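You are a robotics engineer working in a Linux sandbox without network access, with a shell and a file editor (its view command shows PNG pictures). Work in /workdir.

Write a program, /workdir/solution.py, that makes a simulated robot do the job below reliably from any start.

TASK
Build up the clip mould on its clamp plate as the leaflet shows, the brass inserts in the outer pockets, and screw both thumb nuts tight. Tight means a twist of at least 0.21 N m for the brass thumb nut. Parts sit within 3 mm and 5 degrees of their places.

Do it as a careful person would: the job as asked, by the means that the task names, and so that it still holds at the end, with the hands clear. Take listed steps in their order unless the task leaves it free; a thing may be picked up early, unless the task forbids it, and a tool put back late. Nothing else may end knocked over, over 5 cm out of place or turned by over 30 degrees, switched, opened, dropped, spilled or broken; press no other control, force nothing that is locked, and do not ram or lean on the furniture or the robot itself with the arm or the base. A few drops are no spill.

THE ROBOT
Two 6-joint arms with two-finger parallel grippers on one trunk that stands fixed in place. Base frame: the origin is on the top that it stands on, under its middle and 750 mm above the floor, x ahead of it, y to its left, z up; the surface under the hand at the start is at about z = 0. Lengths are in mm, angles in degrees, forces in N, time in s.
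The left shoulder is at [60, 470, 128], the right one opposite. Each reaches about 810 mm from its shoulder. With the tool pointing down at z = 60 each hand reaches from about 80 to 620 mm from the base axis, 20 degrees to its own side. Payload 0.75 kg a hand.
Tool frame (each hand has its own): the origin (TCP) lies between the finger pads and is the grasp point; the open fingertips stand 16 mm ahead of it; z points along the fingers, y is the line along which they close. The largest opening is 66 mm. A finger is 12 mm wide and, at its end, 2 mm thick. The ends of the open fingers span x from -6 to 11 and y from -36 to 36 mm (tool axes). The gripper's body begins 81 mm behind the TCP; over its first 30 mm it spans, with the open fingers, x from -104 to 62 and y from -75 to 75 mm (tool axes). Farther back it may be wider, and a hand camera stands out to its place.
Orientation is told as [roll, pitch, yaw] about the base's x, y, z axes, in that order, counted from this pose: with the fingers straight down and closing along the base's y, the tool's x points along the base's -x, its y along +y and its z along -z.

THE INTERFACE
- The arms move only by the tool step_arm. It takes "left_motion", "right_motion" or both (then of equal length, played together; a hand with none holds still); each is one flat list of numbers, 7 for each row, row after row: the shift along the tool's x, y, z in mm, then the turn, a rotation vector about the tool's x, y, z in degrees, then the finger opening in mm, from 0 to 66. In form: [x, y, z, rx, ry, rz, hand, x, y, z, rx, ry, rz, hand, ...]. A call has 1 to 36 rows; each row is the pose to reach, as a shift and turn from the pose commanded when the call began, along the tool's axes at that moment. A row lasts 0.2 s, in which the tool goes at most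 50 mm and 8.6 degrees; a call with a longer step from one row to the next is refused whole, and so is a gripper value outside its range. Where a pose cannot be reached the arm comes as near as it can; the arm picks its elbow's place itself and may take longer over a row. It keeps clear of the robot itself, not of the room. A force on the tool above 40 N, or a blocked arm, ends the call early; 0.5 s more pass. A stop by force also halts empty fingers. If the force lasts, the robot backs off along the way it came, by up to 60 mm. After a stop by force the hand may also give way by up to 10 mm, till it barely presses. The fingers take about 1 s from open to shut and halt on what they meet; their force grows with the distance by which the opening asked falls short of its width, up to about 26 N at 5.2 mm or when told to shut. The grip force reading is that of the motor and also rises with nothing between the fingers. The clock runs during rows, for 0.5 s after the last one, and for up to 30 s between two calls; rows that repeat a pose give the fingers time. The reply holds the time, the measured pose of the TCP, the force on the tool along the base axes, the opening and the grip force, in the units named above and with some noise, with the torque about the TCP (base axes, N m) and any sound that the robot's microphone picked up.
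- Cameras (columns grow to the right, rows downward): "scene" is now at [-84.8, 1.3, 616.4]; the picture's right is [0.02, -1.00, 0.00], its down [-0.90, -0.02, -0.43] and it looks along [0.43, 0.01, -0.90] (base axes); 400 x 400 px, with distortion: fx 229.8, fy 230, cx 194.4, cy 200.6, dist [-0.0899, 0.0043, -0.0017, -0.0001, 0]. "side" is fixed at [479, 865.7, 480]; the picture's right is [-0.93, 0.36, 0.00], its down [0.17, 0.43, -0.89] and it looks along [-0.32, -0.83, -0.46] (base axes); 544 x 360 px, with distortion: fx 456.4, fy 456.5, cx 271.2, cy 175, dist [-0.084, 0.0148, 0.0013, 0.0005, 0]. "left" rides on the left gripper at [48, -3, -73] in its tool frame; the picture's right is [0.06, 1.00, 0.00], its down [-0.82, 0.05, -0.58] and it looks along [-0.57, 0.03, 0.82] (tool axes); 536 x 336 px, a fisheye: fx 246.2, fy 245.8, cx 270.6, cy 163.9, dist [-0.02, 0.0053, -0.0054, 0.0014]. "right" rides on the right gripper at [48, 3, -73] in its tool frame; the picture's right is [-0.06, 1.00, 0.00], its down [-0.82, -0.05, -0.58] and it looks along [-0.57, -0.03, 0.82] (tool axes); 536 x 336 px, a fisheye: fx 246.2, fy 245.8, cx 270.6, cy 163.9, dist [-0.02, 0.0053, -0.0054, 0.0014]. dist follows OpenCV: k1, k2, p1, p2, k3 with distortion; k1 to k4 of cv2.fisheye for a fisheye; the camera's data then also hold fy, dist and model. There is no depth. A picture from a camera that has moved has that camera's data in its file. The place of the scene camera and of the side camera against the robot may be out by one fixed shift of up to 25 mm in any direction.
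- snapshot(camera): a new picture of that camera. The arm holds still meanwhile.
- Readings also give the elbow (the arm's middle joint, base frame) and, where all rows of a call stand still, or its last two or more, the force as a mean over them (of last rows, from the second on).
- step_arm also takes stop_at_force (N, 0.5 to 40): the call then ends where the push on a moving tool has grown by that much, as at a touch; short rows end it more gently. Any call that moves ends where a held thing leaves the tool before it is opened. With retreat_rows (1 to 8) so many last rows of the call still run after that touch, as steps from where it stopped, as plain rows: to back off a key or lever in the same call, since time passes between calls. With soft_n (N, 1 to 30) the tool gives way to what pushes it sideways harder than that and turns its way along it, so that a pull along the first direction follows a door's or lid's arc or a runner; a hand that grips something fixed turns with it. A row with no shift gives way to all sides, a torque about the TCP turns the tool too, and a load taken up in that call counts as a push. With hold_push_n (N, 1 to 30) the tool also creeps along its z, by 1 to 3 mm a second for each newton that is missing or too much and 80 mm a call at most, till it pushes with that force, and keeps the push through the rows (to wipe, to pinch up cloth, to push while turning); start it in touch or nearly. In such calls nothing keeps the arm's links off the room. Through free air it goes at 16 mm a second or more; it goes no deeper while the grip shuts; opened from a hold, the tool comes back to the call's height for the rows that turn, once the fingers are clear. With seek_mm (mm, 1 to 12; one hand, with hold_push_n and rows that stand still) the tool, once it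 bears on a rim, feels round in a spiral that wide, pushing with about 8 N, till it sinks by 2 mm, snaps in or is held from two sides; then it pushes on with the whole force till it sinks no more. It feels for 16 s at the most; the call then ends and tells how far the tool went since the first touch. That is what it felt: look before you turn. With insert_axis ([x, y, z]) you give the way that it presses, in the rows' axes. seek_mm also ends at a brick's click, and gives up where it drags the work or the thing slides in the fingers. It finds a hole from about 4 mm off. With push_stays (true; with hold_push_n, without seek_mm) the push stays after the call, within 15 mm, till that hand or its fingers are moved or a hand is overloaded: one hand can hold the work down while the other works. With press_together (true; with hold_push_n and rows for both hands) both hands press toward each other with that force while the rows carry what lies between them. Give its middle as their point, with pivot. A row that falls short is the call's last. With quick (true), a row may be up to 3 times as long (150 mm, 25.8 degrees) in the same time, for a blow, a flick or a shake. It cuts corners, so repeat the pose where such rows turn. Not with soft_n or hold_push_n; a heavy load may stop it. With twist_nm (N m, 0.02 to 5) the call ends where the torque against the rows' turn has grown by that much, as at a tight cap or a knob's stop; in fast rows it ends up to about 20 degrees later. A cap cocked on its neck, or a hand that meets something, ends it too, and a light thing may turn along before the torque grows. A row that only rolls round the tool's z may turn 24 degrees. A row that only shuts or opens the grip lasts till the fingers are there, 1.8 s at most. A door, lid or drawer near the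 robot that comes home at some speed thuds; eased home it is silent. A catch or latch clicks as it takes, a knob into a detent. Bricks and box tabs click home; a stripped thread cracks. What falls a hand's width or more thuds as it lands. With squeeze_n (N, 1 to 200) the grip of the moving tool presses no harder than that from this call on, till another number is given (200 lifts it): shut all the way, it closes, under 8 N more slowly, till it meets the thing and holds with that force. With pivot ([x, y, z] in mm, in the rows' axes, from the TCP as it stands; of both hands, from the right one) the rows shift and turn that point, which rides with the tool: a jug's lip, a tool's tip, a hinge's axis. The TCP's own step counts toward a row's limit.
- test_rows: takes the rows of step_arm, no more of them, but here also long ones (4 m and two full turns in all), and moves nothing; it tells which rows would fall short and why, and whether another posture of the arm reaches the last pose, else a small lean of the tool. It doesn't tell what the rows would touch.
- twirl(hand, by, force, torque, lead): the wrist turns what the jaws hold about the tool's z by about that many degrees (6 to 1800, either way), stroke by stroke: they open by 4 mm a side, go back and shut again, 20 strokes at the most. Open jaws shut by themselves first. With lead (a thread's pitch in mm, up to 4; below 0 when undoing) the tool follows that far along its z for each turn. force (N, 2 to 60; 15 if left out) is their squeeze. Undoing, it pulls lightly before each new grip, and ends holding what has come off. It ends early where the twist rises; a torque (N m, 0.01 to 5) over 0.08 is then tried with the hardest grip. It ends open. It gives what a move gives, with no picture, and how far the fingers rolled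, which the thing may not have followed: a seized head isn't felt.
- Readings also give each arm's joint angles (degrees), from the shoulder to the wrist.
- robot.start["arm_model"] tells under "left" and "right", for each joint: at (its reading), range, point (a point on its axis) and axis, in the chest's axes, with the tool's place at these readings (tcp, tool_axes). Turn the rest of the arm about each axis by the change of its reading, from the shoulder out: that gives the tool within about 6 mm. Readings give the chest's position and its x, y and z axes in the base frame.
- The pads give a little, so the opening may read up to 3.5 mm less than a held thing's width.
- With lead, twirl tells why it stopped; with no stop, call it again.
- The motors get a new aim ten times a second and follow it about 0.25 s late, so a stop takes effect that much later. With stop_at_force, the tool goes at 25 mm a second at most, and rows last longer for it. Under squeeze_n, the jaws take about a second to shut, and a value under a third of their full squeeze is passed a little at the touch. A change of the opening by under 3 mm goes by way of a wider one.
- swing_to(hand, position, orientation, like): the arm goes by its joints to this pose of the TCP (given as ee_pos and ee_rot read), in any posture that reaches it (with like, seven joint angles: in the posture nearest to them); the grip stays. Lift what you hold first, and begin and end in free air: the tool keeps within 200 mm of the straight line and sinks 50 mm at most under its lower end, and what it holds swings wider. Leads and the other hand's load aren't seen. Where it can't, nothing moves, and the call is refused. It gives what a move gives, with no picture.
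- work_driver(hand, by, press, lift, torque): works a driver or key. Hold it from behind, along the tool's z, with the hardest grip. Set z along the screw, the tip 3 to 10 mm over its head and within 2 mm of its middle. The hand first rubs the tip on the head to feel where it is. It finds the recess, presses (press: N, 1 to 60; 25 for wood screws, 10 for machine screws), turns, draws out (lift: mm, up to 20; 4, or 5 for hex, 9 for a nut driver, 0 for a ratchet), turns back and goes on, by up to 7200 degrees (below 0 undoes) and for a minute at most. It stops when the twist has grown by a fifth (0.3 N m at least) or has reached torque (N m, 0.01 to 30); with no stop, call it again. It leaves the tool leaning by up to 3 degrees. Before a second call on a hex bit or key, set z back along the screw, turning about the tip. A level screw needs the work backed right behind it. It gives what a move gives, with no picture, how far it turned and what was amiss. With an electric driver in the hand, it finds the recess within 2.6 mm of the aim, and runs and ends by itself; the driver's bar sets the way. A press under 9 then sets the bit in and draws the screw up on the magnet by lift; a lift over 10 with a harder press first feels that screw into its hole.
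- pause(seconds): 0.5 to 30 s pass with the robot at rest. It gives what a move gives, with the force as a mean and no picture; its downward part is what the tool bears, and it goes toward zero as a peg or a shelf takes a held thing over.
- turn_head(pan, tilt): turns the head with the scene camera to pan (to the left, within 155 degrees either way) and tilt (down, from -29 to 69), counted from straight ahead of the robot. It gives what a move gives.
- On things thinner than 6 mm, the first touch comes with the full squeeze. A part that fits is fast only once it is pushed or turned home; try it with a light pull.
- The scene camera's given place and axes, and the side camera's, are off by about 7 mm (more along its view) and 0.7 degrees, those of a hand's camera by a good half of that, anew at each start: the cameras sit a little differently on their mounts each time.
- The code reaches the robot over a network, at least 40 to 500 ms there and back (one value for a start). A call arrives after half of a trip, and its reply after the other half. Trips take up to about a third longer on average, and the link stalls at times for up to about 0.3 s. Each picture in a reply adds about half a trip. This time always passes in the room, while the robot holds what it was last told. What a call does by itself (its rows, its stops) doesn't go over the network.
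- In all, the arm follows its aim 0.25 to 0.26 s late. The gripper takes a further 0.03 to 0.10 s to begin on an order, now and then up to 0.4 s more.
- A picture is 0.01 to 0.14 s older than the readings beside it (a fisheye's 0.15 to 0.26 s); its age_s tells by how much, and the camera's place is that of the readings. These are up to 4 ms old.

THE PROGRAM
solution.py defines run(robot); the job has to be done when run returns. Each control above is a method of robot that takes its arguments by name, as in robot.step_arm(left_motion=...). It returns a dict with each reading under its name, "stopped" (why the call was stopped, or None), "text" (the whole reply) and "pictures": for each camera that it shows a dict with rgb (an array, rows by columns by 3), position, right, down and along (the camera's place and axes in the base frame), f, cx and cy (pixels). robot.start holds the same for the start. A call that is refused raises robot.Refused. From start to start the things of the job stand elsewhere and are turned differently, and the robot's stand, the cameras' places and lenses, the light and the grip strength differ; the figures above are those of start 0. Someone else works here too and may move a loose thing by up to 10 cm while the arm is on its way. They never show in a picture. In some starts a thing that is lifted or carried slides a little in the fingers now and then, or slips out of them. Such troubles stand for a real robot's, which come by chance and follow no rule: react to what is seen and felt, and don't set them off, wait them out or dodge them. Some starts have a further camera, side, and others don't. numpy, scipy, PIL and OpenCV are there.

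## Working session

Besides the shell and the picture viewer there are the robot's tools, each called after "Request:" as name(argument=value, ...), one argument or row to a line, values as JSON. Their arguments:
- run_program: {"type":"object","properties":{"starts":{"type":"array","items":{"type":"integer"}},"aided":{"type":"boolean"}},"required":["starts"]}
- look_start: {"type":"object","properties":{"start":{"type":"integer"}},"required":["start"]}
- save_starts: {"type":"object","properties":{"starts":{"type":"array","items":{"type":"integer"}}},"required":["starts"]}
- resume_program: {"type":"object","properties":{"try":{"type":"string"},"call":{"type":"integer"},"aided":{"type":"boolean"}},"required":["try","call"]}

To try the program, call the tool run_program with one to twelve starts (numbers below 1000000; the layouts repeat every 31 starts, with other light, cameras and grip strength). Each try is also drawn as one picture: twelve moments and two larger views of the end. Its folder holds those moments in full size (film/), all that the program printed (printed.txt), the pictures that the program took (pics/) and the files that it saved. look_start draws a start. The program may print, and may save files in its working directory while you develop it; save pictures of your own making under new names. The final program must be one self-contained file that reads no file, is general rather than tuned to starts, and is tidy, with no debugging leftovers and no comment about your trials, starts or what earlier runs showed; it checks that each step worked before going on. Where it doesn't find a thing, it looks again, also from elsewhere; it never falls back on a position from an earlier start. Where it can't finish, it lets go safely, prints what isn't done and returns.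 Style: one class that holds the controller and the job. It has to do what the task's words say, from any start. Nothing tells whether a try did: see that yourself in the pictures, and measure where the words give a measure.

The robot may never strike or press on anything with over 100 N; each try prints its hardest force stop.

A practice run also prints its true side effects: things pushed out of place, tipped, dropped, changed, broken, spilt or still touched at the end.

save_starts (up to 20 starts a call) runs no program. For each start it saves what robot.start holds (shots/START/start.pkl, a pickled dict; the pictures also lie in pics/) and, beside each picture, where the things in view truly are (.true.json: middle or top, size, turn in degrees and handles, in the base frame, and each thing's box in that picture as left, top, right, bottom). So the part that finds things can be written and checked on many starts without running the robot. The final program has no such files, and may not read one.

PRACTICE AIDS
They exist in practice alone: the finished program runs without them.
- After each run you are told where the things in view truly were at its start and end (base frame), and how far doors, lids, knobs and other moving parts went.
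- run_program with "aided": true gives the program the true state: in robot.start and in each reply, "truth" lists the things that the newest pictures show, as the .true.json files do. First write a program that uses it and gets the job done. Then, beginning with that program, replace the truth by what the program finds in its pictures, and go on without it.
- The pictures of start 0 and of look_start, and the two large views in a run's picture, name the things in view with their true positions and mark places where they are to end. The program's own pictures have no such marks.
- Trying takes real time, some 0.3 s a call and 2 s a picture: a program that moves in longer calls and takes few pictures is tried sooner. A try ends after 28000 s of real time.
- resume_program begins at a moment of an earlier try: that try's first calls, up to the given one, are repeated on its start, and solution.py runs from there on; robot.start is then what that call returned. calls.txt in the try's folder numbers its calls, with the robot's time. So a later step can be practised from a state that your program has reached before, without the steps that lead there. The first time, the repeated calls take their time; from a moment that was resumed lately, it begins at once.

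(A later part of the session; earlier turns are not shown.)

```bash
cd /workdir && sed -n 1,470p src/z_job.py
```

```text
# ---------------------------------------------------------------- the controller and the job

TRAVEL_Z = 170.0
RELAY = 5.0          # the cost of setting a part down on the way, in the measure of MouldBuilder.effort
TIGHT = 0.37         # N m as read at the wrist, of which some 0.05 are the wrist's own friction
SURVEY = ((300, 170, 90), (300, 460, 90), (130, 220, 0), (400, 300, 0), (300, 20, 90), (300, 320, 90), (270, 220, 0))
SECOND_SURVEY = ((200, 60, 0), (380, 60, 0), (380, 200, 0), (400, 360, 0), (340, 540, 0), (240, 580, 90),
                 (240, 300, 0), (60, 260, -90), (100, 120, 0))

# A joint stops short of its aim by a sag and half a dead band, both of which grow with the load on the
# shoulder. These are learnt along with the error in the pose that the robot holds as its command.
COMMAND, SAGS, PLAYS, BY_LOAD = slice(0, 6), slice(6, 12), slice(12, 18), slice(18, 20)
FRICTION = np.array([0] * 6 + [0, 0.1, -0.13, 0.05, -0.11, 0] + [0.14, 0.37, 0.41, 0.08, 0.24, 0.18] + [-2.05, 1.0])
FRICTION_SPREAD = np.array([2, 2, 3, 0.4, 0.4, 0.2] + [0.02, 0.3, 0.2, 0.08, 0.1, 0.02]
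                           + [0.05, 0.2, 0.12, 0.04, 0.08, 0.06] + [0.5, 0.3])


class MouldBuilder:
    def __init__(self, robot):
        self.robot = robot
        start = robot.start
        self.state = np.zeros(60)
        self.doubt = np.diag(np.r_[ARM_SPREAD, ARM_SPREAD, np.ones(6)] ** 2)
        self.arms = [Record(name=name, side=side, chain=arm_chain(start["arm_model"][name], start["chest position"]),
                            errors=slice(first, first + 27), jaws=66.0, held=None, parked=False, looked_from=np.eye(4),
                            way=np.zeros(6), friction=FRICTION.copy(), friction_doubt=np.diag(FRICTION_SPREAD ** 2))
                     for name, side, first in (("left", 1, 0), ("right", -1, 27))]
        self.read(start)
        for arm in self.arms:
            arm.aim = solve(lambda q: forward(arm.chain, q), pose(arm.T_read[:3, 3] + (0, 0, 7)) @ DOWN, arm.q)[0]
            view = make_view(start["pictures"][arm.name])
            found = locate(view, finger_model(arm.opening), inverse(view.T) @ arm.T_read, (4, 4, 4, 0.25, 0.25, 0.25))
            arm.mount = inverse(found.T)
        self.body = model(body_items([arm.chain.points[0, :2] for arm in self.arms]))
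        self.built = clamp_plate_items()
        self.mould = model(self.built)
        self.open_seats = {part.name: list(part.seats) for part in ORDER}
        self.loose_nuts = {x: z for x, _, z in NUT.seats}
        self.leaflets, self.things, self.last_seen = [], [], {}

    # ------------------------------------------------------------ where things are

    def read(self, reply):
        self.reply = reply
        for arm in self.arms:
            G = pose(reply[arm.name + "_ee_pos"])
            G[:3, :3] = Rotation.from_euler("xyz", reply[arm.name + "_ee_rot"], degrees=True).as_matrix()
            arm.T_read = G = G @ DOWN
            arm.opening = reply[arm.name + "_opening"]
            q = np.array(reply[arm.name + "_joint angles"], float)[JOINTS]
            T, J = forward(arm.chain, q)
            weight = 1 / np.array([0.1, 0.1, 0.1, 0.06, 0.06, 0.06])
            miss, J = np.r_[G[:3, 3] - T[:3, 3], twist(G @ inverse(T))[3:]] * weight, J * weight[:, None]
            arm.q = q + np.linalg.solve(J.T @ J + np.eye(6) / 0.04 ** 2, J.T @ miss)

    def kinematics(self, arm):
        return lambda q: true_tool(arm.chain, self.state[arm.errors], q)

    def tool(self, arm):
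        return self.kinematics(arm)(arm.q)[0]

    def mount(self, arm, state=None):
        return arm.mount @ pose(*(self.state if state is None else state)[arm.errors][MOUNT].reshape(2, 3))

    def camera(self, arm, state=None):
        state = self.state if state is None else state
        return true_tool(arm.chain, state[arm.errors], arm.q)[0] @ self.mount(arm, state)

    def place(self, slot, state=None):
        x, y, yaw = (self.state if state is None else state)[slot]
        return upright(x, y, 0, yaw)

    def assume(self, slot, place, spread):
        """Starts the estimate of the mould or of a part anew."""
        self.state[slot] = place[0, 3], place[1, 3], yaw_of(place)
        self.doubt[slot, :] = self.doubt[:, slot] = 0
        self.doubt[slot, slot] = np.diag(np.square(spread))

    def look(self, arm):
        view = make_view(self.robot.snapshot(camera=arm.name)["pictures"][arm.name])
        way = twist(inverse(arm.looked_from) @ arm.T_read)
        keep = np.exp(-(np.linalg.norm(way[:3]) + np.linalg.norm(way[3:]) + 5) / 150)
        rest = np.arange(60)[arm.errors][REST]
        self.state[rest] *= keep
        self.doubt[rest, :] *= keep
        self.doubt[:, rest] *= keep
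        self.doubt[rest, rest] += (1 - keep ** 2) * ARM_SPREAD[REST] ** 2
        arm.looked_from = arm.T_read
        view.T = self.camera(arm)
        mask_fingers(view, arm.mount, arm.opening)
        return view

    def sight(self, arm, view, shape, slot, others=()):
        """Finds the mould or a resting part in a view, and learns from it about that and about the arm."""
        prior = inverse(self.camera(arm)) @ self.place(slot)
        H = np.zeros((6, 60))
        for i in np.r_[arm.errors, slot]:
            state = self.state + 0.01 * (np.arange(60) == i)
            H[:, i] = twist(inverse(self.camera(arm, state) @ prior) @ self.place(slot, state)) / 0.01
        S = H @ self.doubt @ H.T + np.diag([0.15, 0.15, 0.3, 0.15, 0.15, 0.05]) ** 2
        others = [(other, inverse(view.T) @ T) for other, T in others]
        found = locate(view, shape, prior, S, others + ([(arm.held.kind.shape, arm.held.T)] if arm.held else []))
        if found.share < 0.55 or found.count < 15:
            return False
        gain = self.doubt @ H.T @ np.linalg.inv(S)
        change = gain @ twist(inverse(prior) @ found.T)
        self.state += change
        self.doubt -= gain @ (S - found.cov) @ gain.T
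        self.doubt += np.diag(0.03 * change) ** 2
        view.T = self.camera(arm)
        return True

    def sight_mould(self, arm, view, others=()):
        """Looks for the mould where it was, and then farther off in case it has been pushed."""
        doubt = self.doubt.copy()
        for spread in (0.1, 4):
            self.doubt[MOULD, MOULD] += np.diag([spread, spread, 0.4 * spread]) ** 2
            if self.sight(arm, view, self.mould, MOULD, others):
                return True
        self.doubt = doubt
        return False

    def sight_held(self, arm, view):
        """Finds the held part, which may have slid or tipped between the pads; its pose is kept in the camera's frame."""
        held, others = arm.held, [(self.mould, inverse(view.T) @ self.place(MOULD))]
        pads = inverse(arm.mount) @ pose((PAD_X, 0, TIP_Z - 4))

        def attempt(T, spread, handicap=0.0):
            at = inverse(T) @ pads
            J = np.array([twist(at @ pose(step[:3], step[3:]) @ inverse(at)) for step in np.eye(6) * 0.01]).T / 0.01
            result = locate(view, held.kind.shape, T, J @ np.diag(np.square(spread)) @ J.T, others)
            gripped = gap(held.kind.shape, result.T, [pads[:3, 3]]) < 4
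            result.merit = result.count * (2 - 1 / max(result.share, 0.01) - 0.8 * result.rms - handicap) - 999 * (not gripped)
            return result

        tight, loose = (1, 0.7, 1, 1, 1.5, 1), (3.5, 0.8, 3.5, 1.5, 1.7, 1.5)
        fits = [attempt(held.T, tight), attempt(held.T, loose, 0.1)]
        if max(result.share for result in fits) < held.share - 0.12:
            fits += [attempt(pads @ pose(turn=(0, tilt, 0)) @ inverse(pads) @ held.first, loose, 0.15 + 0.01 * abs(tilt))
                     for tilt in range(-24, 25, 4)]
        found = max(fits, key=lambda result: result.merit)
        say('in hand', twist(inverse(pads) @ found.T @ inverse(held.T) @ pads).round(1), f'{found.share:.2f} {found.rms:.2f} n {found.count:.0f}', len(fits))
        if found.share > 0.55 and found.merit > -999:
            held.T, held.share = found.T, max(found.share, held.share - 0.03)
            return True
        return False

    def take_in(self, view, known=None):
        """Enters what a view shows in the map of the table; known is a thing that has just been placed better."""
        for i, (shape, T) in enumerate(self.leaflets):
            found = locate(view, shape, inverse(view.T) @ T, (14, 14, 2, 0.5, 0.5, 1.5))
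            if found.share > 0.88 and found.count > 50:
                T = view.T @ found.T
                self.leaflets[i] = shape, upright(*T[:2, 3], 0, yaw_of(T))
        kinds = [STAND] + [part for part in ORDER if self.open_seats[part.name]]
        fixed = self.leaflets + [(self.mould, self.place(MOULD)), (self.body, pose())]
        for new in detect(view, kinds, fixed):
            rivals = [old for old in self.things
                      if clash(new, old, view.T[:3, 3]) or old.kind is new.kind and apart(old.T, new.T) < 26]
            if all(old is not known and new.distance < max(old.distance + 30, 300) for old in rivals):
                self.things = [old for old in self.things if not any(old is rival for rival in rivals)] + [new]

    def loose(self, part):
        return [thing for thing in self.things if thing.kind is part]

    def forget(self, thing):
        self.things = [other for other in self.things if other is not thing]
        self.last_seen[thing.kind.name] = thing.T[:2, 3]

    def room(self, points, skip=None):
        """The gap between some points and all that stands on the table."""
        solids = [(thing.stance.shape, thing.T) for thing in self.things
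                  if thing is not skip and np.linalg.norm(thing.T[:2, 3] - points[0, :2]) < 260]
        return min(self.room_aloft(points), *(gap(*s, points) for s in solids + [(self.mould, self.place(MOULD))]))

    def room_aloft(self, points):
        return min([gap(self.body, pose(), points)] + [gap(*leaflet, points) - 4 for leaflet in self.leaflets])

    # ------------------------------------------------------------ moving

    def send(self, arm, aims, **options):
        """Commands a run of joint aims, in as many rows and calls as the limits ask for."""
        rows, last = [], arm.aim
        for aim in aims:
            step = twist(inverse(forward(arm.chain, last)[0]) @ forward(arm.chain, aim)[0])
            count = int(max(np.linalg.norm(step[:3]) / 46, np.linalg.norm(step[3:]) / 8.2)) + 1
            rows += [last + (aim - last) * i / count for i in range(1, count + 1)]
            last = aim
        while rows:
            back = inverse(forward(arm.chain, arm.aim)[0])
            motion = []
            while rows and len(motion) < 36 and (not motion or np.linalg.norm(motion[-1][3:6]) < 165):
                arm.aim = rows.pop(0)
                motion.append([*twist(back @ forward(arm.chain, arm.aim)[0]), arm.jaws])
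            self.play_rows(arm, motion, **options)

    def play_rows(self, arm, motion, **options):
        self.read(self.robot.step_arm(**{arm.name + "_motion": np.ravel(motion).tolist()}, **options))
        reason = self.reply.get("stopped") or next((key for key in self.reply if "out of reach" in key), None)
        if reason:
            self.lose_command(arm)
            raise RuntimeError(reason)

    def roll(self, arm, by, pace=20.0):
        """Rolls the wrist alone, clockwise as seen from above, and gives the torque that it then bears."""
        count = int(abs(by) / pace) + 1
        arm.aim = arm.aim + (np.arange(6) == 5) * by * -arm.side
        self.play_rows(arm, [(0, 0, 0, 0, 0, by * min(i / count, 1), arm.jaws) for i in range(1, count + 3)])
        return self.reply[arm.name + "_ft_torque"][2]

    def lose_command(self, arm):
        """After a call that went its own way, guesses the robot's command from where the arm is."""
        arm.aim, arm.way = arm.q + self.band(arm, arm.q)[0], np.zeros(6)
        arm.friction_doubt[COMMAND, COMMAND] += np.diag([8, 8, 12, 1.2, 1.2, 0.6]) ** 2

    def load(self, arm, q):
        upper, fore = np.sin(np.radians([q[1] + 11, q[1] + q[2] + 11]))
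        return (0.55 * upper + 0.45 * fore) * (1 + (arm.held.kind.weight if arm.held else 0))

    def band(self, arm, q):
        """The middle and the half width of each joint's dead band, in the posture q."""
        sag, play = np.outer(arm.friction[BY_LOAD] * self.load(arm, q), np.arange(6) == 1)
        return arm.friction[SAGS] + sag, np.maximum(arm.friction[PLAYS] + play, 0.03)

    def lead(self, arm, path):
        """The aims for a joint path: each joint is led by its dead band on the side to which it goes."""
        last, aims = arm.q.copy(), []
        for q in path:
            going = np.abs(q - last) > 0.04
            arm.way = np.where(going, np.sign(q - last), arm.way)
            last = np.where(going, q, last)
            sag, play = self.band(arm, q)
            aims.append(q + sag + arm.way * play)
        return aims

    def follow(self, arm, path, hold=2, free=True, **options):
        before, aims = arm.q.copy(), self.lead(arm, path)
        self.send(arm, aims + aims[-1:] * hold, **options)
        if free:
            self.learn_friction(arm, before)

    def learn_friction(self, arm, before):
        """Learns from where the joints that moved have come to rest."""
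        went = np.abs(arm.q - before) > 0.4
        if not went.any():
            return
        T, J = forward(arm.chain, arm.q)
        per_move, lever = np.linalg.inv(J), np.eye(6)
        lever[:3, 3:] = np.radians(np.cross(np.eye(3), T[:3, 3] - (300, 0, 100))).T
        by_load = np.outer(np.arange(6) == 1, (1, arm.way[1])) * self.load(arm, arm.q)
        H = np.c_[-per_move @ lever, np.eye(6), np.diag(arm.way), by_load][went]
        sag, play = self.band(arm, arm.q)
        miss = (arm.aim - arm.q - sag - arm.way * play)[went]
        P = arm.friction_doubt + np.diag(FRICTION_SPREAD ** 2) * 0.002
        S = H @ P @ H.T + (0.6 * per_move[:, :3] @ per_move[:, :3].T + 0.02 * np.eye(6))[np.ix_(went, went)]
        S *= max(1, miss @ np.linalg.solve(S, miss) / 20)
        gain = P @ H.T @ np.linalg.inv(S)
        arm.friction, arm.friction_doubt = arm.friction + gain @ miss, P - gain @ H @ P
        arm.aim = arm.aim + per_move @ lever @ arm.friction[COMMAND]
        arm.friction[COMMAND] = 0

    def joints_for(self, arm, goal, margin=4):
        """The joint angles that reach goal with the elbow up, or None."""
        offset = goal[:2, 3] - arm.chain.points[0, :2]
        guess = arm.chain.at.copy()
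        home = arm.chain.home[:2, 3] - arm.chain.points[0, :2]
        swing = wrap(np.degrees(np.arctan2(offset[1], offset[0]) - np.arctan2(home[1], home[0])))
        guess[0] += swing * arm.chain.axes[0, 2]
        guess[5] = wrap(guess[5] + (yaw_of(goal) - yaw_of(arm.chain.home) - swing) * np.sign(arm.chain.axes[5, 2]))
        q, short = solve(self.kinematics(arm), goal, guess)
        q[5] = wrap(q[5])
        inside = (q > arm.chain.limits[:, 0] + margin) & (q < arm.chain.limits[:, 1] - margin)
        return q if short < 0.1 and inside.all() else None

    def straight(self, arm, goal, pace=25.0, q=None):
        """The joint path of a straight move, from q or from where the arm is."""
        kinematics, path = self.kinematics(arm), [arm.q if q is None else q]
        here = kinematics(path[0])[0]
        step = twist(inverse(here) @ goal)
        count = int(max(np.linalg.norm(step[:3]) / pace, np.linalg.norm(step[3:]) / 8)) + 1
        for share in np.arange(1, count + 1) / count:
            T = leaned(arm.chain, here @ pose(step[:3] * share, step[3:] * share), LONGEST_REACH)
            path.append(solve(kinematics, T, path[-1])[0])
        return path[1:]

    def move(self, arm, goal, pace=25.0, **options):
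        self.follow(arm, self.straight(arm, goal, pace), **options)

    def raised(self, arm, T):
        return leaned(arm.chain, lifted(T, max(TRAVEL_Z - T[2, 3], 0)))

    def swing(self, arm, first, last, radius):
        """The joint path from one raised posture to another, drawn in on the way to a radius about the arm's foot."""
        kinematics, foot, path = self.kinematics(arm), arm.chain.points[0, :2], []

        def drawn_in(q):
            T = kinematics(q)[0]
            out = T[:2, 3] - foot
            return solve(kinematics, pose((*(unit(out) * min(radius - np.linalg.norm(out), 0)), 0)) @ T, q)[0]

        stations = first, drawn_in(first), drawn_in(last), last
        for a, b in zip(stations, stations[1:]):
            count = int(np.ceil(max(np.abs(b - a) / (4.5, 5, 5, 7, 7, 7)) - 0.01))
            for i in range(1, count + 1):
                q = a + (b - a) * i / count
                path.append(solve(kinematics, self.raised(arm, kinematics(q)[0]), q)[0])
        return path or [last]

    def travel(self, arm, goal):
        """Rises, swings over at a safe height and clear of the leaflets, and comes down on goal."""
        here, goal = self.tool(arm), leaned(arm.chain, goal)
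        path = self.straight(arm, self.raised(arm, here), 30) if here[2, 3] < TRAVEL_Z - 10 else []
        first, last = path[-1] if path else arm.q, self.joints_for(arm, self.raised(arm, goal))
        if last is None:
            raise RuntimeError("a place is out of reach")
        points, ways = hand_points(66), []
        if arm.held:
            points = np.vstack([points, moved(self.mount(arm) @ arm.held.T, arm.held.kind.shape.edges[:, :3])])
        for radius in (700, 400, 300):
            way = self.swing(arm, first, last, radius)
            ways.append((min(self.room_aloft(moved(self.kinematics(arm)(q)[0], points)) for q in way), way))
            if ways[-1][0] > 20:
                break
        room, way = max(ways, key=lambda item: item[0])
        say('travel', arm.name, goal[:3, 3].round(), 'room', [round(r) for r, _ in ways]) if room < 20 or len(ways) > 1 else 0
        if room < -8:
            raise RuntimeError("the way is blocked")
        self.follow(arm, path + way + (self.straight(arm, goal, 30, last) if goal[2, 3] < TRAVEL_Z else []), hold=3)

    def settle(self, arm, goal, point, within, tries=5):
        """Nudges single joints until a point of the tool is at its goal: across, in height and in turn."""
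        scale = 1 / np.array([within[0], within[0], within[1], within[2], within[2], within[2]])
        for _ in range(tries):
            T, J = self.kinematics(arm)(arm.q)
            miss = np.r_[moved(goal, point) - moved(T, point), twist(goal @ inverse(T))[3:]] * scale
            if max(np.hypot(*miss[:2]), abs(miss[2]), np.hypot(*miss[3:5]), abs(miss[5])) < 1:
                break
            J[:3] += np.radians(np.cross(J[3:].T, T[:3, :3] @ point)).T
            J = J * scale[:, None]
            jitter = (J ** 2).sum(0) * np.array([0.05, 0.17, 0.14, 0.14, 0.14, 0.14]) ** 2
            best, step = np.inf, None
            for choice in range(1, 64):
                use = (choice >> np.arange(6)) % 2 > 0
                part = np.linalg.lstsq(J[:, use], miss, rcond=None)[0]
                cost = ((J[:, use] @ part - miss) ** 2).sum() + jitter[use].sum()
                if cost < best:
                    best, step = cost, np.zeros(6)
                    step[use] = part
            self.nudge(arm, step)

    def nudge(self, arm, step):
        """Turns some joints a little, and leaves the aims of the others as they are."""
        way, (sag, play) = np.sign(step), self.band(arm, arm.q)
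        aim = arm.q + step + sag + way * play
        further = way * np.maximum(way * aim, way * arm.aim + np.minimum(np.abs(step), 0.12))
        aim = np.where(way == arm.way, further, aim)
        arm.way = np.where(way != 0, way, arm.way)
        self.send(arm, [np.where(way != 0, aim, arm.aim)])

    def set_jaws(self, arm, opening, **options):
        arm.jaws = float(np.clip(opening, 0, 66))
        self.send(arm, [arm.aim] * 2, **options)

    def relax(self, arm):
        """Takes the push out of all joints."""
        self.send(arm, [arm.q + self.band(arm, arm.q)[0]] * 2)

    def use(self, arm):
        """Turns to an arm, and puts the other one out of its way."""
        if arm is not self.arm:
            self.park(self.arm)
            self.arm = arm

    def park(self, arm):
        self.travel(arm, upright(230, arm.side * 450, 280) @ DOWN)

    def rise(self, arm):
        here = self.tool(arm)
        self.move(arm, lifted(here, np.clip(150 - here[2, 3], 5 if here[2, 3] > 170 else 40, None)), 15, hold=3)

    # ------------------------------------------------------------ getting to know the table

    def find_mould(self):
        """Finds the mould and the leaflets roughly, with the head's camera."""
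        for arm in self.arms:
            self.park(arm)
        plate = Record(**{**vars(CLAMP_PLATE.stances[0]), "shape": self.mould})
        for pan, tilt in ((0, 60), (25, 55), (-25, 55)):
            self.robot.turn_head(pan=pan, tilt=tilt)
            view = make_view(self.robot.snapshot(camera="scene")["pictures"]["scene"])
            fits = [verify(view, plate, place) for place in guesses(view, ground_plan(view), plate, least=0.45)]
            best = max((found for found in fits if found.face > 0.4), key=lambda found: found.share, default=None)
            if best and best.share > 0.45:
                self.leaflets = self.leaflets or find_leaflets(view)
                self.assume(MOULD, best.T, (12, 12, 1.5))
                return
        raise RuntimeError("the clamp plate is not to be seen")

    def viewpoint(self, arm, point, z, turn):
        """A pose of the tool at height z from which its camera sees a point on the table."""
        foot = arm.chain.points[0, :2]
        heading = np.arctan2(*(point - foot)[::-1]) + np.radians(turn)
        at = point - (0.27 * z - 30) * np.array([np.cos(heading), np.sin(heading)])
        radius = np.linalg.norm(at - foot)
        at = foot + unit(at - foot) * np.clip(radius, 190, 550)
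        if radius > 550:
            heading = np.arctan2(*(point - at)[::-1]) + np.radians(np.clip(turn, -12, 12))
        return upright(*at, z, np.degrees(heading)) @ DOWN

    def nearest_arm(self, point):
        return min(self.arms, key=lambda arm: np.linalg.norm(point - arm.chain.points[0, :2]))

    def calibrate(self, arm, sightings=3):
        """Learns how an arm's readings err by looking at the mould from several sides."""
        self.use(arm)
        seen = 0
        for z, turn in ((250, 0), (190, 70), (165, -70), (220, 35), (220, -35), (300, 0)):
            self.travel(arm, self.viewpoint(arm, self.state[MOULD][:2], z, turn))
            seen += self.sight(arm, self.look(arm), self.mould, MOULD)
            if seen == sightings:
                return
        raise RuntimeError("the clamp plate is not to be seen")

    def survey(self, enough, places, z):
        """Looks over the table with both hands until enough has been found."""
        for arm in sorted(self.arms, key=lambda arm: arm is not self.arm):
            for x, y, yaw in places:
                if not enough():
                    self.look_from(arm, upright(x, y * arm.side, z, yaw * arm.side) @ DOWN)

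    def look_from(self, arm, T):
        if self.joints_for(arm, leaned(arm.chain, T)) is not None and self.room(moved(T, hand_points(66))) > 10:
            self.use(arm)
            arm.jaws = 66.0
            self.travel(arm, T)
            self.take_in(self.look(arm))

    def all_found(self):
        return self.loose(STAND) and all(len(self.loose(part)) >= len(part.seats) for part in ORDER)

    def seek(self, part):
        """Looks for a part that is not on the map: where it was last, and then all over the table."""
        point = self.last_seen.get(part.name)
        for z, turn in ((200, 0), (260, 60), (260, -60)) if point is not None else ():
            if not self.loose(part):
                arm = self.nearest_arm(point)
                self.look_from(arm, self.viewpoint(arm, point, z, turn))
        for places, z in ((SECOND_SURVEY, 210), (SURVEY, 270)):
            self.survey(lambda: self.loose(part), places, z)

    # ------------------------------------------------------------ choosing how to handle a part

    def effort(self, arm, T, opening, skip=None, rise=0.0):
        """How ill a pose of the tool suits an arm, by its reach, its lean and its want of room."""
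        reach = reach_of(arm.chain, lifted(T, rise))
        if reach > LONGEST_REACH - 3 or T[2, 2] > -0.45:
            return np.inf
        hand = hand_points(round(opening))
        points = moved(T, hand)
        room = min(self.room(points, skip), points[hand[:, 2] < -60, 2].min() - 3)
        q = self.joints_for(arm, T, 10) if room > -3 else None
        if q is None:
            return np.inf
        roll = abs(q[5]) / 300 + max(abs(q[5]) - 145, 0) / 15
        return max(reach - 555, 0) / 8 + tilt_of(T) / 4 + roll + max(10 - room, 0) ** 2 / 12

    def seating(self, arm, part, grip, seat, skip=None):
```

```bash
cd /workdir && sed -n 471,920p src/z_job.py
```

```text
        """The least effort with which an arm seats a part in a grip, and the part's turn for it."""
        return min((self.effort(arm, self.place(MOULD) @ upright(*seat, turn) @ grip.T, grip.width + 10, skip,
                                part.catches[0] + 6 - seat[2]), turn) for turn in turns_of(part.stances[0].period))

    def best_seating(self, part, seat, skip=None):
        """The arm and the grip that would suit a seat best."""
        return min((Record(cost=self.seating(arm, part, grip, seat, skip)[0], arm=arm, grip=grip)
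                    for arm in self.arms for grip in grips(part.stances[0]) if grip.lean < 20),
                   key=lambda choice: choice.cost)

    def picking(self, arm, thing, grip):
        """The least effort with which an arm takes a thing in a grip, and the thing's turn for it."""
        options = []
        for turn in turns_of(thing.stance.period):
            T = leaned(arm.chain, thing.T @ upright(0, 0, 0, turn) @ thing.stance.rest @ grip.T)
            missed = sum(arm.name == name and np.linalg.norm(twist(inverse(tried) @ T)[3:]) < 40
                         for name, tried in thing.misses)
            options.append((self.effort(arm, T, grip.opening, thing) + 25 * abs(T[2, 1]) + 4 * missed, turn))
        return min(options)

    def plan(self, part, things):
        """The easiest way to bring one of these things to one of the open seats."""
        best = Record(cost=np.inf)
        for seat in self.open_seats[part.name]:
            least = self.best_seating(part, seat, things[0]).cost
            for thing in things:
                for arm in self.arms:
                    for grip in grips(thing.stance) if apart(thing.T, pose(arm.chain.points[0])) < 720 else ():
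                        if grip.lean / 4 < best.cost:
                            cost, turn = self.picking(arm, thing, grip)
                            if cost < best.cost:
                                cost += min(self.seating(arm, part, grip, seat, thing)[0] - least, RELAY)
                            if cost < best.cost:
                                best = Record(cost=cost, arm=arm, thing=thing, grip=grip, turn=turn, seat=seat)
        if best.cost == np.inf:
            for thing in things:
                self.forget(thing)
            raise RuntimeError("no hand can get at it")
        say('plan', part.name, best.arm.name, best.thing.T[:2, 3].round(), f'cost {best.cost:.1f} w {best.grip.width} lean {best.grip.lean} turn {best.turn}', best.seat, 'up', best.thing.stance.upright)
        return best

    def relay_place(self, arm, grip, taker):
        """A free place where an arm can stand its part up, for the hand and the grip that suit the seat."""
        part, spots, options = arm.held.kind, [], []
        stance = part.stances[0]
        for x in range(80, 460, 20):
            for y in range(-320, 380, 20):
                far = max(np.linalg.norm((x, y) - a.chain.points[0, :2]) for a in (arm, taker.arm))
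                if far < 620:
                    room = self.room(np.array([(x, y, 8.0)]) + rim(RING.stances[0], 0, 0))
                    spots.append((max(far - 520, 0) / 10 + (30 - room) / 3 + apart(pose((x, y, 0)), self.tool(arm)) / 500, x, y))
        for cost, x, y in sorted(spots)[:16]:
            for yaw in range(0, 360, 30):
                place = upright(x, y, 0, yaw)
                room = self.room(moved(place, np.vstack([rim(stance, grow, 8) for grow in (0, -0.3 * part.size[1])])))
                if room > 10:
                    total = (30 - room) / 5 + self.effort(arm, place @ grip.T, grip.width + 10, rise=20)
                    total += min(self.effort(taker.arm, upright(x, y, 0, yaw + turn) @ taker.grip.T, taker.grip.opening)
                                 for turn in (0, 180)) if total < np.inf else 0
                    options.append((total, x, y, yaw))
        if not options or min(options)[0] == np.inf:
            raise RuntimeError("there is no room to set it down")
        say('relay', min(options))
        return upright(*min(options)[1:3], 0, min(options)[3])

    # ------------------------------------------------------------ taking a part

    def sight_thing(self, arm, thing, spread=None):
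        """Looks at a thing from close by; where it is no longer there, looks what there is instead."""
        view = self.look(arm)
        if spread:
            self.assume(PART, thing.T, (spread, spread, 3 if thing.stance.period else 0.01))
        others = [(self.mould, self.place(MOULD))] if thing.stance.rest[2, 3] < 16 else []
        there = self.sight(arm, view, thing.stance.shape, PART, others)
        if there and spread:
            check = verify(view, thing.stance, self.place(PART))
            there = check.face > 0.2 or check.shown < 0.3
        if not there:
            self.forget(thing)
            self.take_in(view)
            raise RuntimeError("it is not where it was")
        thing.T, thing.distance = self.place(PART), 200
        return view

    def fetch(self, part):
        """Takes a loose part of a kind."""
        for thing in self.loose(part):
            if thing.distance == DOUBTFUL:
                arm = self.nearest_arm(thing.T[:2, 3])
                self.look_from(arm, self.viewpoint(arm, thing.T[:2, 3], 200, 0))
        if not self.loose(part):
            self.seek(part)
        if not self.loose(part):
            raise LookupError("it is nowhere to be seen")
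        plan = self.plan(part, self.loose(part))
        thing = plan.thing

        def grasp():
            return thing.T @ upright(0, 0, 0, plan.turn) @ thing.stance.rest @ plan.grip.T

        for first_look in (True, False):
            arm, turned = plan.arm, grasp()[:3, :3]
            self.use(arm)
            arm.jaws = plan.grip.opening
            thing.misses.append((arm.name, grasp()))
            self.travel(arm, lifted(grasp(), max(135 - grasp()[2, 3], 60)))
            view = self.sight_thing(arm, thing, 9)
            thing.misses.pop()
            if first_look:
                self.take_in(view, thing)
                plan = self.plan(part, [thing])
            if plan.arm is arm and np.allclose(turned, grasp()[:3, :3], atol=0.3):
                break
        arm.jaws = plan.grip.opening
        thing.misses.append((arm.name, grasp()))
        top = thing.stance.size[2] if part is not EJECTOR else 30
        clear = top + 8 - moved(grasp(), (0, 0, TIP_Z))[2]
        self.move(arm, lifted(grasp(), clear), hold=3)
        self.sight_thing(arm, thing)
        self.settle(arm, leaned(arm.chain, lifted(grasp(), clear), LONGEST_REACH), (0, 0, TIP_Z), (2, 5, 1.5))
        self.move(arm, lifted(grasp(), 0.5), 10)
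        self.settle(arm, leaned(arm.chain, grasp(), LONGEST_REACH), (0, 0, TIP_Z), (1.3, 1.2, 1.2))
        say('gripping at', twist(inverse(grasp()) @ self.tool(arm)))
        off = twist(inverse(self.tool(arm)) @ grasp()) * (1, 0, 1, 0, 1, 0)
        self.forget(thing)
        self.set_jaws(arm, 0, squeeze_n=200)
        say('opening', arm.opening, plan.grip.width)
        T = inverse(arm.mount) @ pose(off[:3], off[3:]) @ inverse(plan.grip.T)
        arm.held = Record(kind=part, width=plan.grip.width, seat=plan.seat, T=T, first=T, share=0.8, mishaps=0)
        if not self.holds(arm):
            raise RuntimeError("the grip is empty")
        self.move(arm, lifted(grasp(), 25), 10, hold=3)
        self.check_held(arm, self.look(arm))

    def holds(self, arm):
        return bool(arm.held) and abs(arm.opening + 1.5 - arm.held.width) < 4

    def check_held(self, arm, view):
        if not (self.holds(arm) and self.sight_held(arm, view)):
            raise RuntimeError("it is not between the fingers as it should be")

    # ------------------------------------------------------------ putting a part in

    def carrying(self, arm, place):
        """The tool's pose that puts the held part at place."""
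        return place @ inverse(self.mount(arm) @ arm.held.T)

    def offset(self, arm, seat):
        """Where the held part is, as seen from its seat."""
        return twist(inverse(seat) @ self.camera(arm) @ arm.held.T)

    def deliver(self, arm):
        """Seats the held part, or sets it down for a hand or a grip that suits the seat better."""
        part, seat = arm.held.kind, arm.held.seat
        grip = Record(T=self.carrying(arm, pose()), width=arm.held.width)
        (cost, turn), taker = self.seating(arm, part, grip, seat), self.best_seating(part, seat)
        say('held', twist(grip.T @ inverse(DOWN)), f'seating {cost:.1f} turn {turn} best {taker.cost:.1f}', taker.arm.name)
        if cost > taker.cost + RELAY + 2 or arm.held.mishaps > 1:
            self.set_down(arm, self.relay_place(arm, grip, taker))
            return
        for _ in range(2):
            if self.fit_part(arm, seat, turn):
                self.release(arm)
                self.inspect(arm, part, seat, felt_in=True)
                return
        raise RuntimeError("it does not go in")

    def set_down(self, arm, place):
        part = arm.held.kind
        self.travel(arm, self.carrying(arm, lifted(place, 70)))
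        if not self.holds(arm):
            raise RuntimeError("it has slipped out")
        self.sight_held(arm, self.look(arm))
        self.move(arm, self.carrying(arm, lifted(place, 6)), 12)
        self.settle(arm, leaned(arm.chain, self.carrying(arm, lifted(place, 6)), LONGEST_REACH), (0, 0, TIP_Z), (3, 3, 1))
        self.move(arm, self.carrying(arm, lifted(place, -3)), 3, free=False)
        say('set down', self.offset(arm, place))
        place = self.camera(arm) @ arm.held.T
        self.release(arm)
        self.things.append(Record(kind=part, stance=part.stances[0], T=upright(*place[:2, 3], 0, yaw_of(place)),
                                  distance=250, misses=[]))

    def bearing_down(self, arm, depth):
        """The aim that has the shoulder press the tool down, and leaves the other joints at ease."""
        (sag, play), J = self.band(arm, arm.q), self.kinematics(arm)(arm.q)[1]
        arm.way = np.array([0, 1, 0, 0, 0, 0.0])
        return arm.q + sag + arm.way * (play + depth / abs(J[2, 1]))

    def stir(self, arm, size, turn):
        """Bears down, and rubs the held part about by the waist and the wrist."""
        across, play = np.linalg.norm(self.kinematics(arm)(arm.q)[1][:2], axis=0), self.band(arm, arm.q)[1]
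        share = np.arange(1, 29) / 28
        swell = np.minimum(0.35 + share, 1)
        angle = 2 * np.pi * 4 * share
        aims = np.tile(self.bearing_down(arm, 2.5 + size), (30, 1))
        aims[:28, 0] += np.sin(angle) * (play[0] + swell * 2 * size / across[0])
        aims[:28, 4] += np.cos(angle * 1.25) * (play[4] + swell * size / across[4])
        aims[:28, 5] += np.sin(angle * 0.75) * (play[5] + swell * turn)
        self.send(arm, aims)

    def lower(self, arm, seat):
        """Lowers the held part on to its seat, and feels it in wherever it catches."""
        part = arm.held.kind
        for z in [catch - seat[2, 3] for catch in part.catches]:
            if self.offset(arm, seat)[2] > z + 8:
                self.move(arm, self.carrying(arm, lifted(seat, z + 2)), 8)
            self.move(arm, self.carrying(arm, lifted(seat, z - 4)), 3, free=False)
            say('at', z, self.offset(arm, seat))
            for size in (1.5, 2.5, 3.5):
                if self.offset(arm, seat)[2] > z - 2:
                    self.stir(arm, size, 0 if part.round else 0.4 * size)
                    say('  stirred', size, self.offset(arm, seat))
            if self.offset(arm, seat)[2] > z - 2:
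                return False
        self.move(arm, self.carrying(arm, lifted(seat, -4)), 6, free=False)
        say('down', self.offset(arm, seat))
        return True

    def fit_part(self, arm, seat_at, turn):
        """Lines the held part up over its seat and lowers it; lifts it again if it does not get there."""
        part = arm.held.kind

        def seat(z=0.0):
            return lifted(self.place(MOULD) @ upright(*seat_at, turn), z)

        def observe():
            view = self.look(arm)
            self.check_held(arm, view)
            seen = self.sight_mould(arm, view)
            say('seen', seen, self.offset(arm, seat()))
            return seen

        top, hides_mould = part.catches[0] - seat_at[2], part.size[0] > 80
        high = max(top + 15, 70 - seat_at[2])
        hovers = [leaned(arm.chain, self.carrying(arm, seat(high) @ pose((0, side, 0))))
                  for side in ((-100, 100, -75, 75) if hides_mould else (0,))]
        self.travel(arm, min(hovers, key=lambda T: self.effort(arm, T, arm.opening)))
        if not observe():
            self.calibrate(arm, 1)
            self.travel(arm, self.carrying(arm, seat(high)))
        if hides_mould:
            self.move(arm, self.carrying(arm, seat(high)))
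        self.move(arm, self.carrying(arm, seat(top + 6)), 8, hold=3)
        observe()
        self.settle(arm, self.carrying(arm, seat(top + 6)), (self.mount(arm) @ arm.held.T)[:3, 3], (0.8, 4, 0.7), 3)
        say('settled', self.offset(arm, seat()))
        if self.lower(arm, seat()):
            observe()
            if self.offset(arm, seat())[2] < min(max(part.catches[-1] - seat_at[2] - 2, 2), 5):
                return True
        self.relax(arm)
        self.move(arm, lifted(self.tool(arm), top + 12 - self.offset(arm, seat())[2]), 8)
        return False

    def release(self, arm):
        self.relax(arm)
        self.set_jaws(arm, arm.opening + 11)
        arm.held = None
        self.rise(arm)

    def inspect(self, arm, part, seat, felt_in=False):
        """Looks whether a part sits in a seat, and ticks that off; a part that hangs above it goes back on the map."""
        for z, turn in ((None, 0), (180, 40), (180, -40)):
            if z:
                self.travel(arm, self.viewpoint(arm, moved(self.place(MOULD), seat)[:2], z, turn))
            view = self.look(arm)
            self.sight_mould(arm, view, [(part.shape, self.place(MOULD) @ pose(seat))])
            mould = inverse(view.T) @ self.place(MOULD)
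            fits = [locate(view, part.shape, mould @ pose((*seat[:2], level)), (1, 1, 1.5, 1.5, 1.5, 0.01 if part.round else 2),
                           [(self.mould, mould)]) for level in (seat[2], *part.catches)]
            found = max(fits, key=lambda result: result.share - 0.3 * result.rms)
            off = twist(inverse(mould @ pose(seat)) @ found.T)
            say('inspect', part.name, f'{found.share:.2f} {found.count:.0f}', off)
            sure = found.share > 0.6 and found.count > 20
            seated = np.linalg.norm(off[:3]) < 3 and np.linalg.norm(off[3:]) < 4.5
            if sure and seated:
                break
        if sure and not seated:
            stance = stance_of(part, pose((0, 0, seat[2] + off[2]), (*off[3:5], 0)), part.size + (0, 0, seat[2] + off[2]), 360)
            T = self.place(MOULD) @ upright(*(off[:2] + seat[:2]), 0, off[5])
            self.things.append(Record(kind=part, stance=stance, T=T, distance=0, misses=[]))
        elif sure or felt_in:
            self.open_seats[part.name].remove(seat)
            if part is not NUT:
                self.built = self.built + shifted(part.items, seat)
                self.mould = model(self.built)

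    def recover(self, arm, part):
        """Gets the hand up and clear after a mishap, and looks whether a part that it lost fell into its seat."""
        if arm.held:
            arm.held.mishaps += 1
            self.set_jaws(arm, 0)
        lost = arm.held and not self.holds(arm)
        if lost:
            self.last_seen[part.name] = self.tool(arm)[:2, 3]
            arm.held = None
            self.set_jaws(arm, part.size[:2].max() + 10)
        here = self.tool(arm)
        self.rise(arm)
        for seat in list(self.open_seats[part.name]) if lost else ():
            if apart(here, self.place(MOULD) @ pose(seat)) < 30:
                self.inspect(arm, part, seat)

    def persist(self, step, recover, tries):
        """Repeats a step till it tells of success, and recovers from each mishap before it goes on."""
        mishap = None
        for _ in range(tries):
            try:
                if mishap:
                    mishap = None
                    recover()
                if step():
                    return
            except (RuntimeError, self.robot.Refused) as error:
                mishap = error
                say('MISHAP', repr(error))
        raise RuntimeError(mishap or "it would not work")

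    def add(self, part):
        """Puts one more part of a kind into the mould."""
        seats = self.open_seats[part.name]
        wanted = len(seats)

        def step():
            if len(seats) == wanted:
                if not self.arm.held:
                    self.fetch(part)
                self.deliver(self.arm)
            return len(seats) < wanted

        self.persist(step, lambda: self.recover(self.arm, part), 12)

    # ------------------------------------------------------------ the nuts

    def over_nut(self, arm, x):
        """Rolls the open hand back over the nut at x, measures how high that stands, and centres on it."""
        self.roll(arm, -160 + arm.side * arm.q[5])
        view, expected = self.look(arm), pose((x, 0, self.loose_nuts[x]))
        self.sight_mould(arm, view, [(NUT.shape, self.place(MOULD) @ expected)])
        mould = inverse(view.T) @ self.place(MOULD)
        found = locate(view, NUT.shape, mould @ expected, (0.5, 0.5, 3, 1, 1, 0.01))
        if found.share > 0.5:
            self.loose_nuts[x] = (inverse(mould) @ found.T)[2, 3]
        say('nut', twist(inverse(mould) @ found.T), f'{found.share:.2f}')
        self.settle(arm, self.nut_grip(arm, x), (0, 0, 10), (1, 1.5, 1), 4)

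    def nut_grip(self, arm, x):
        at = moved(self.place(MOULD), (x, 0, self.loose_nuts[x] + NUT.tips + TIP_Z))
        return upright(*at, yaw_of(self.tool(arm)) + 180) @ DOWN

    def tighten(self, arm):
        """Turns a nut that is almost down in small steps; tells whether it has become tight."""
        twists = [0.0, 0.0]
        while -arm.side * arm.q[5] < 155 and np.mean(twists[-2:]) < TIGHT and sum(t > 0.15 for t in twists) < 24:
            twists.append(self.roll(arm, 15 if max(twists[-2:]) < 0.12 else 3))
        say('twists', np.array(twists[2:]))
        self.roll(arm, arm.side * (arm.aim[5] - arm.q[5]))
        return np.sort(twists)[-2] > 0.31

    def screw_down(self, x):
        """Runs the nut down the stud at x stroke by stroke; tells whether it has got tight."""
        stud = moved(self.place(MOULD), (x, 0, 0))[:2]
        arm = self.nearest_arm(stud)
        self.use(arm)
        arm.jaws = 40.0
        above = self.viewpoint(arm, stud, TRAVEL_Z, 0)
        above[:2, 3] = stud
        self.travel(arm, above)
        self.sight_mould(arm, self.look(arm), [(NUT.shape, self.place(MOULD) @ pose((x, 0, self.loose_nuts[x])))])
        self.move(arm, lifted(self.nut_grip(arm, x), 2), 10)
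        tight, strokes = False, 0
        while not tight and strokes < 14:
            strokes += 1
            self.over_nut(arm, x)
            z = self.loose_nuts[x]
            self.set_jaws(arm, 0, squeeze_n=200 if z < NUT_SEAT + 2 else 10)
            if z < NUT_SEAT + 2:
                tight = self.tighten(arm)
            else:
                if z > THREAD_START - 2:
                    self.send(arm, [self.bearing_down(arm, 2.0)] * 2)
                torque = self.roll(arm, 315)
                say('stroke', torque, arm.opening)
            self.relax(arm)
            self.set_jaws(arm, 40)
            self.loose_nuts[x] = max(z - 0.87 * PITCH, NUT_SEAT)
        self.rise(arm)
        return tight

    def back_off(self):
        self.set_jaws(self.arm, max(self.arm.jaws, 40))
        self.rise(self.arm)

    # ------------------------------------------------------------ the job

    def explore(self):
        self.find_mould()
        for arm in sorted(self.arms, key=lambda arm: arm is not self.nearest_arm(self.state[MOULD][:2])):
            self.calibrate(arm)
        self.survey(self.all_found, SURVEY, 290)
        say('things', [(t.kind.name, *t.T[:2, 3].round().tolist()) for t in self.things])
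        checkpoint(self, 'map')
        return True

    def assemble(self):
        for part in ORDER:
            while self.open_seats[part.name]:
                say('=====', part.name)
                self.add(part)
                checkpoint(self, f'{part.name.split()[0]}{len(self.open_seats[part.name])}')
        for x in list(self.loose_nuts):
            say('===== screw', x)
            self.persist(lambda: self.screw_down(x), self.back_off, 3)
            del self.loose_nuts[x]

    def put_away(self):
        """Stands whatever is still in the hand on a free place of the table."""
        arm = self.arm
        if self.holds(arm):
            grip = Record(T=self.carrying(arm, pose()), width=arm.held.width, opening=arm.held.width + 10)
            self.set_down(arm, self.relay_place(arm, grip, Record(arm=arm, grip=grip)))
        arm.held = None
        return True

    def clear_hands(self):
        for arm in sorted(self.arms, key=lambda arm: arm is not self.arm):
            self.arm = arm
            self.park(arm)
        return True

    def attempt(self, step, tries=3):
        self.persist(step, lambda: self.rise(self.arm), tries)

    def work(self):
        """Does the job; where it cannot, it lets go safely and tells what is left."""
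        try:
            self.attempt(self.explore)
            self.assemble()
            print("The mould is built up and both thumb nuts are tight.")
        except (RuntimeError, LookupError) as error:
            left = [f"{len(seats)} x {name}" for name, seats in self.open_seats.items() if seats]
            print(f"Gave up: {error}. Not in place: {', '.join(left) or 'nothing'}. "
                  f"Thumb nuts not tight: {len(self.loose_nuts)}.")
            say('END', repr(error))
        for step in (self.put_away, self.clear_hands):
            try:
                self.attempt(step)
            except RuntimeError as error:
                print(f"The hands may not be clear: {error}.")
```

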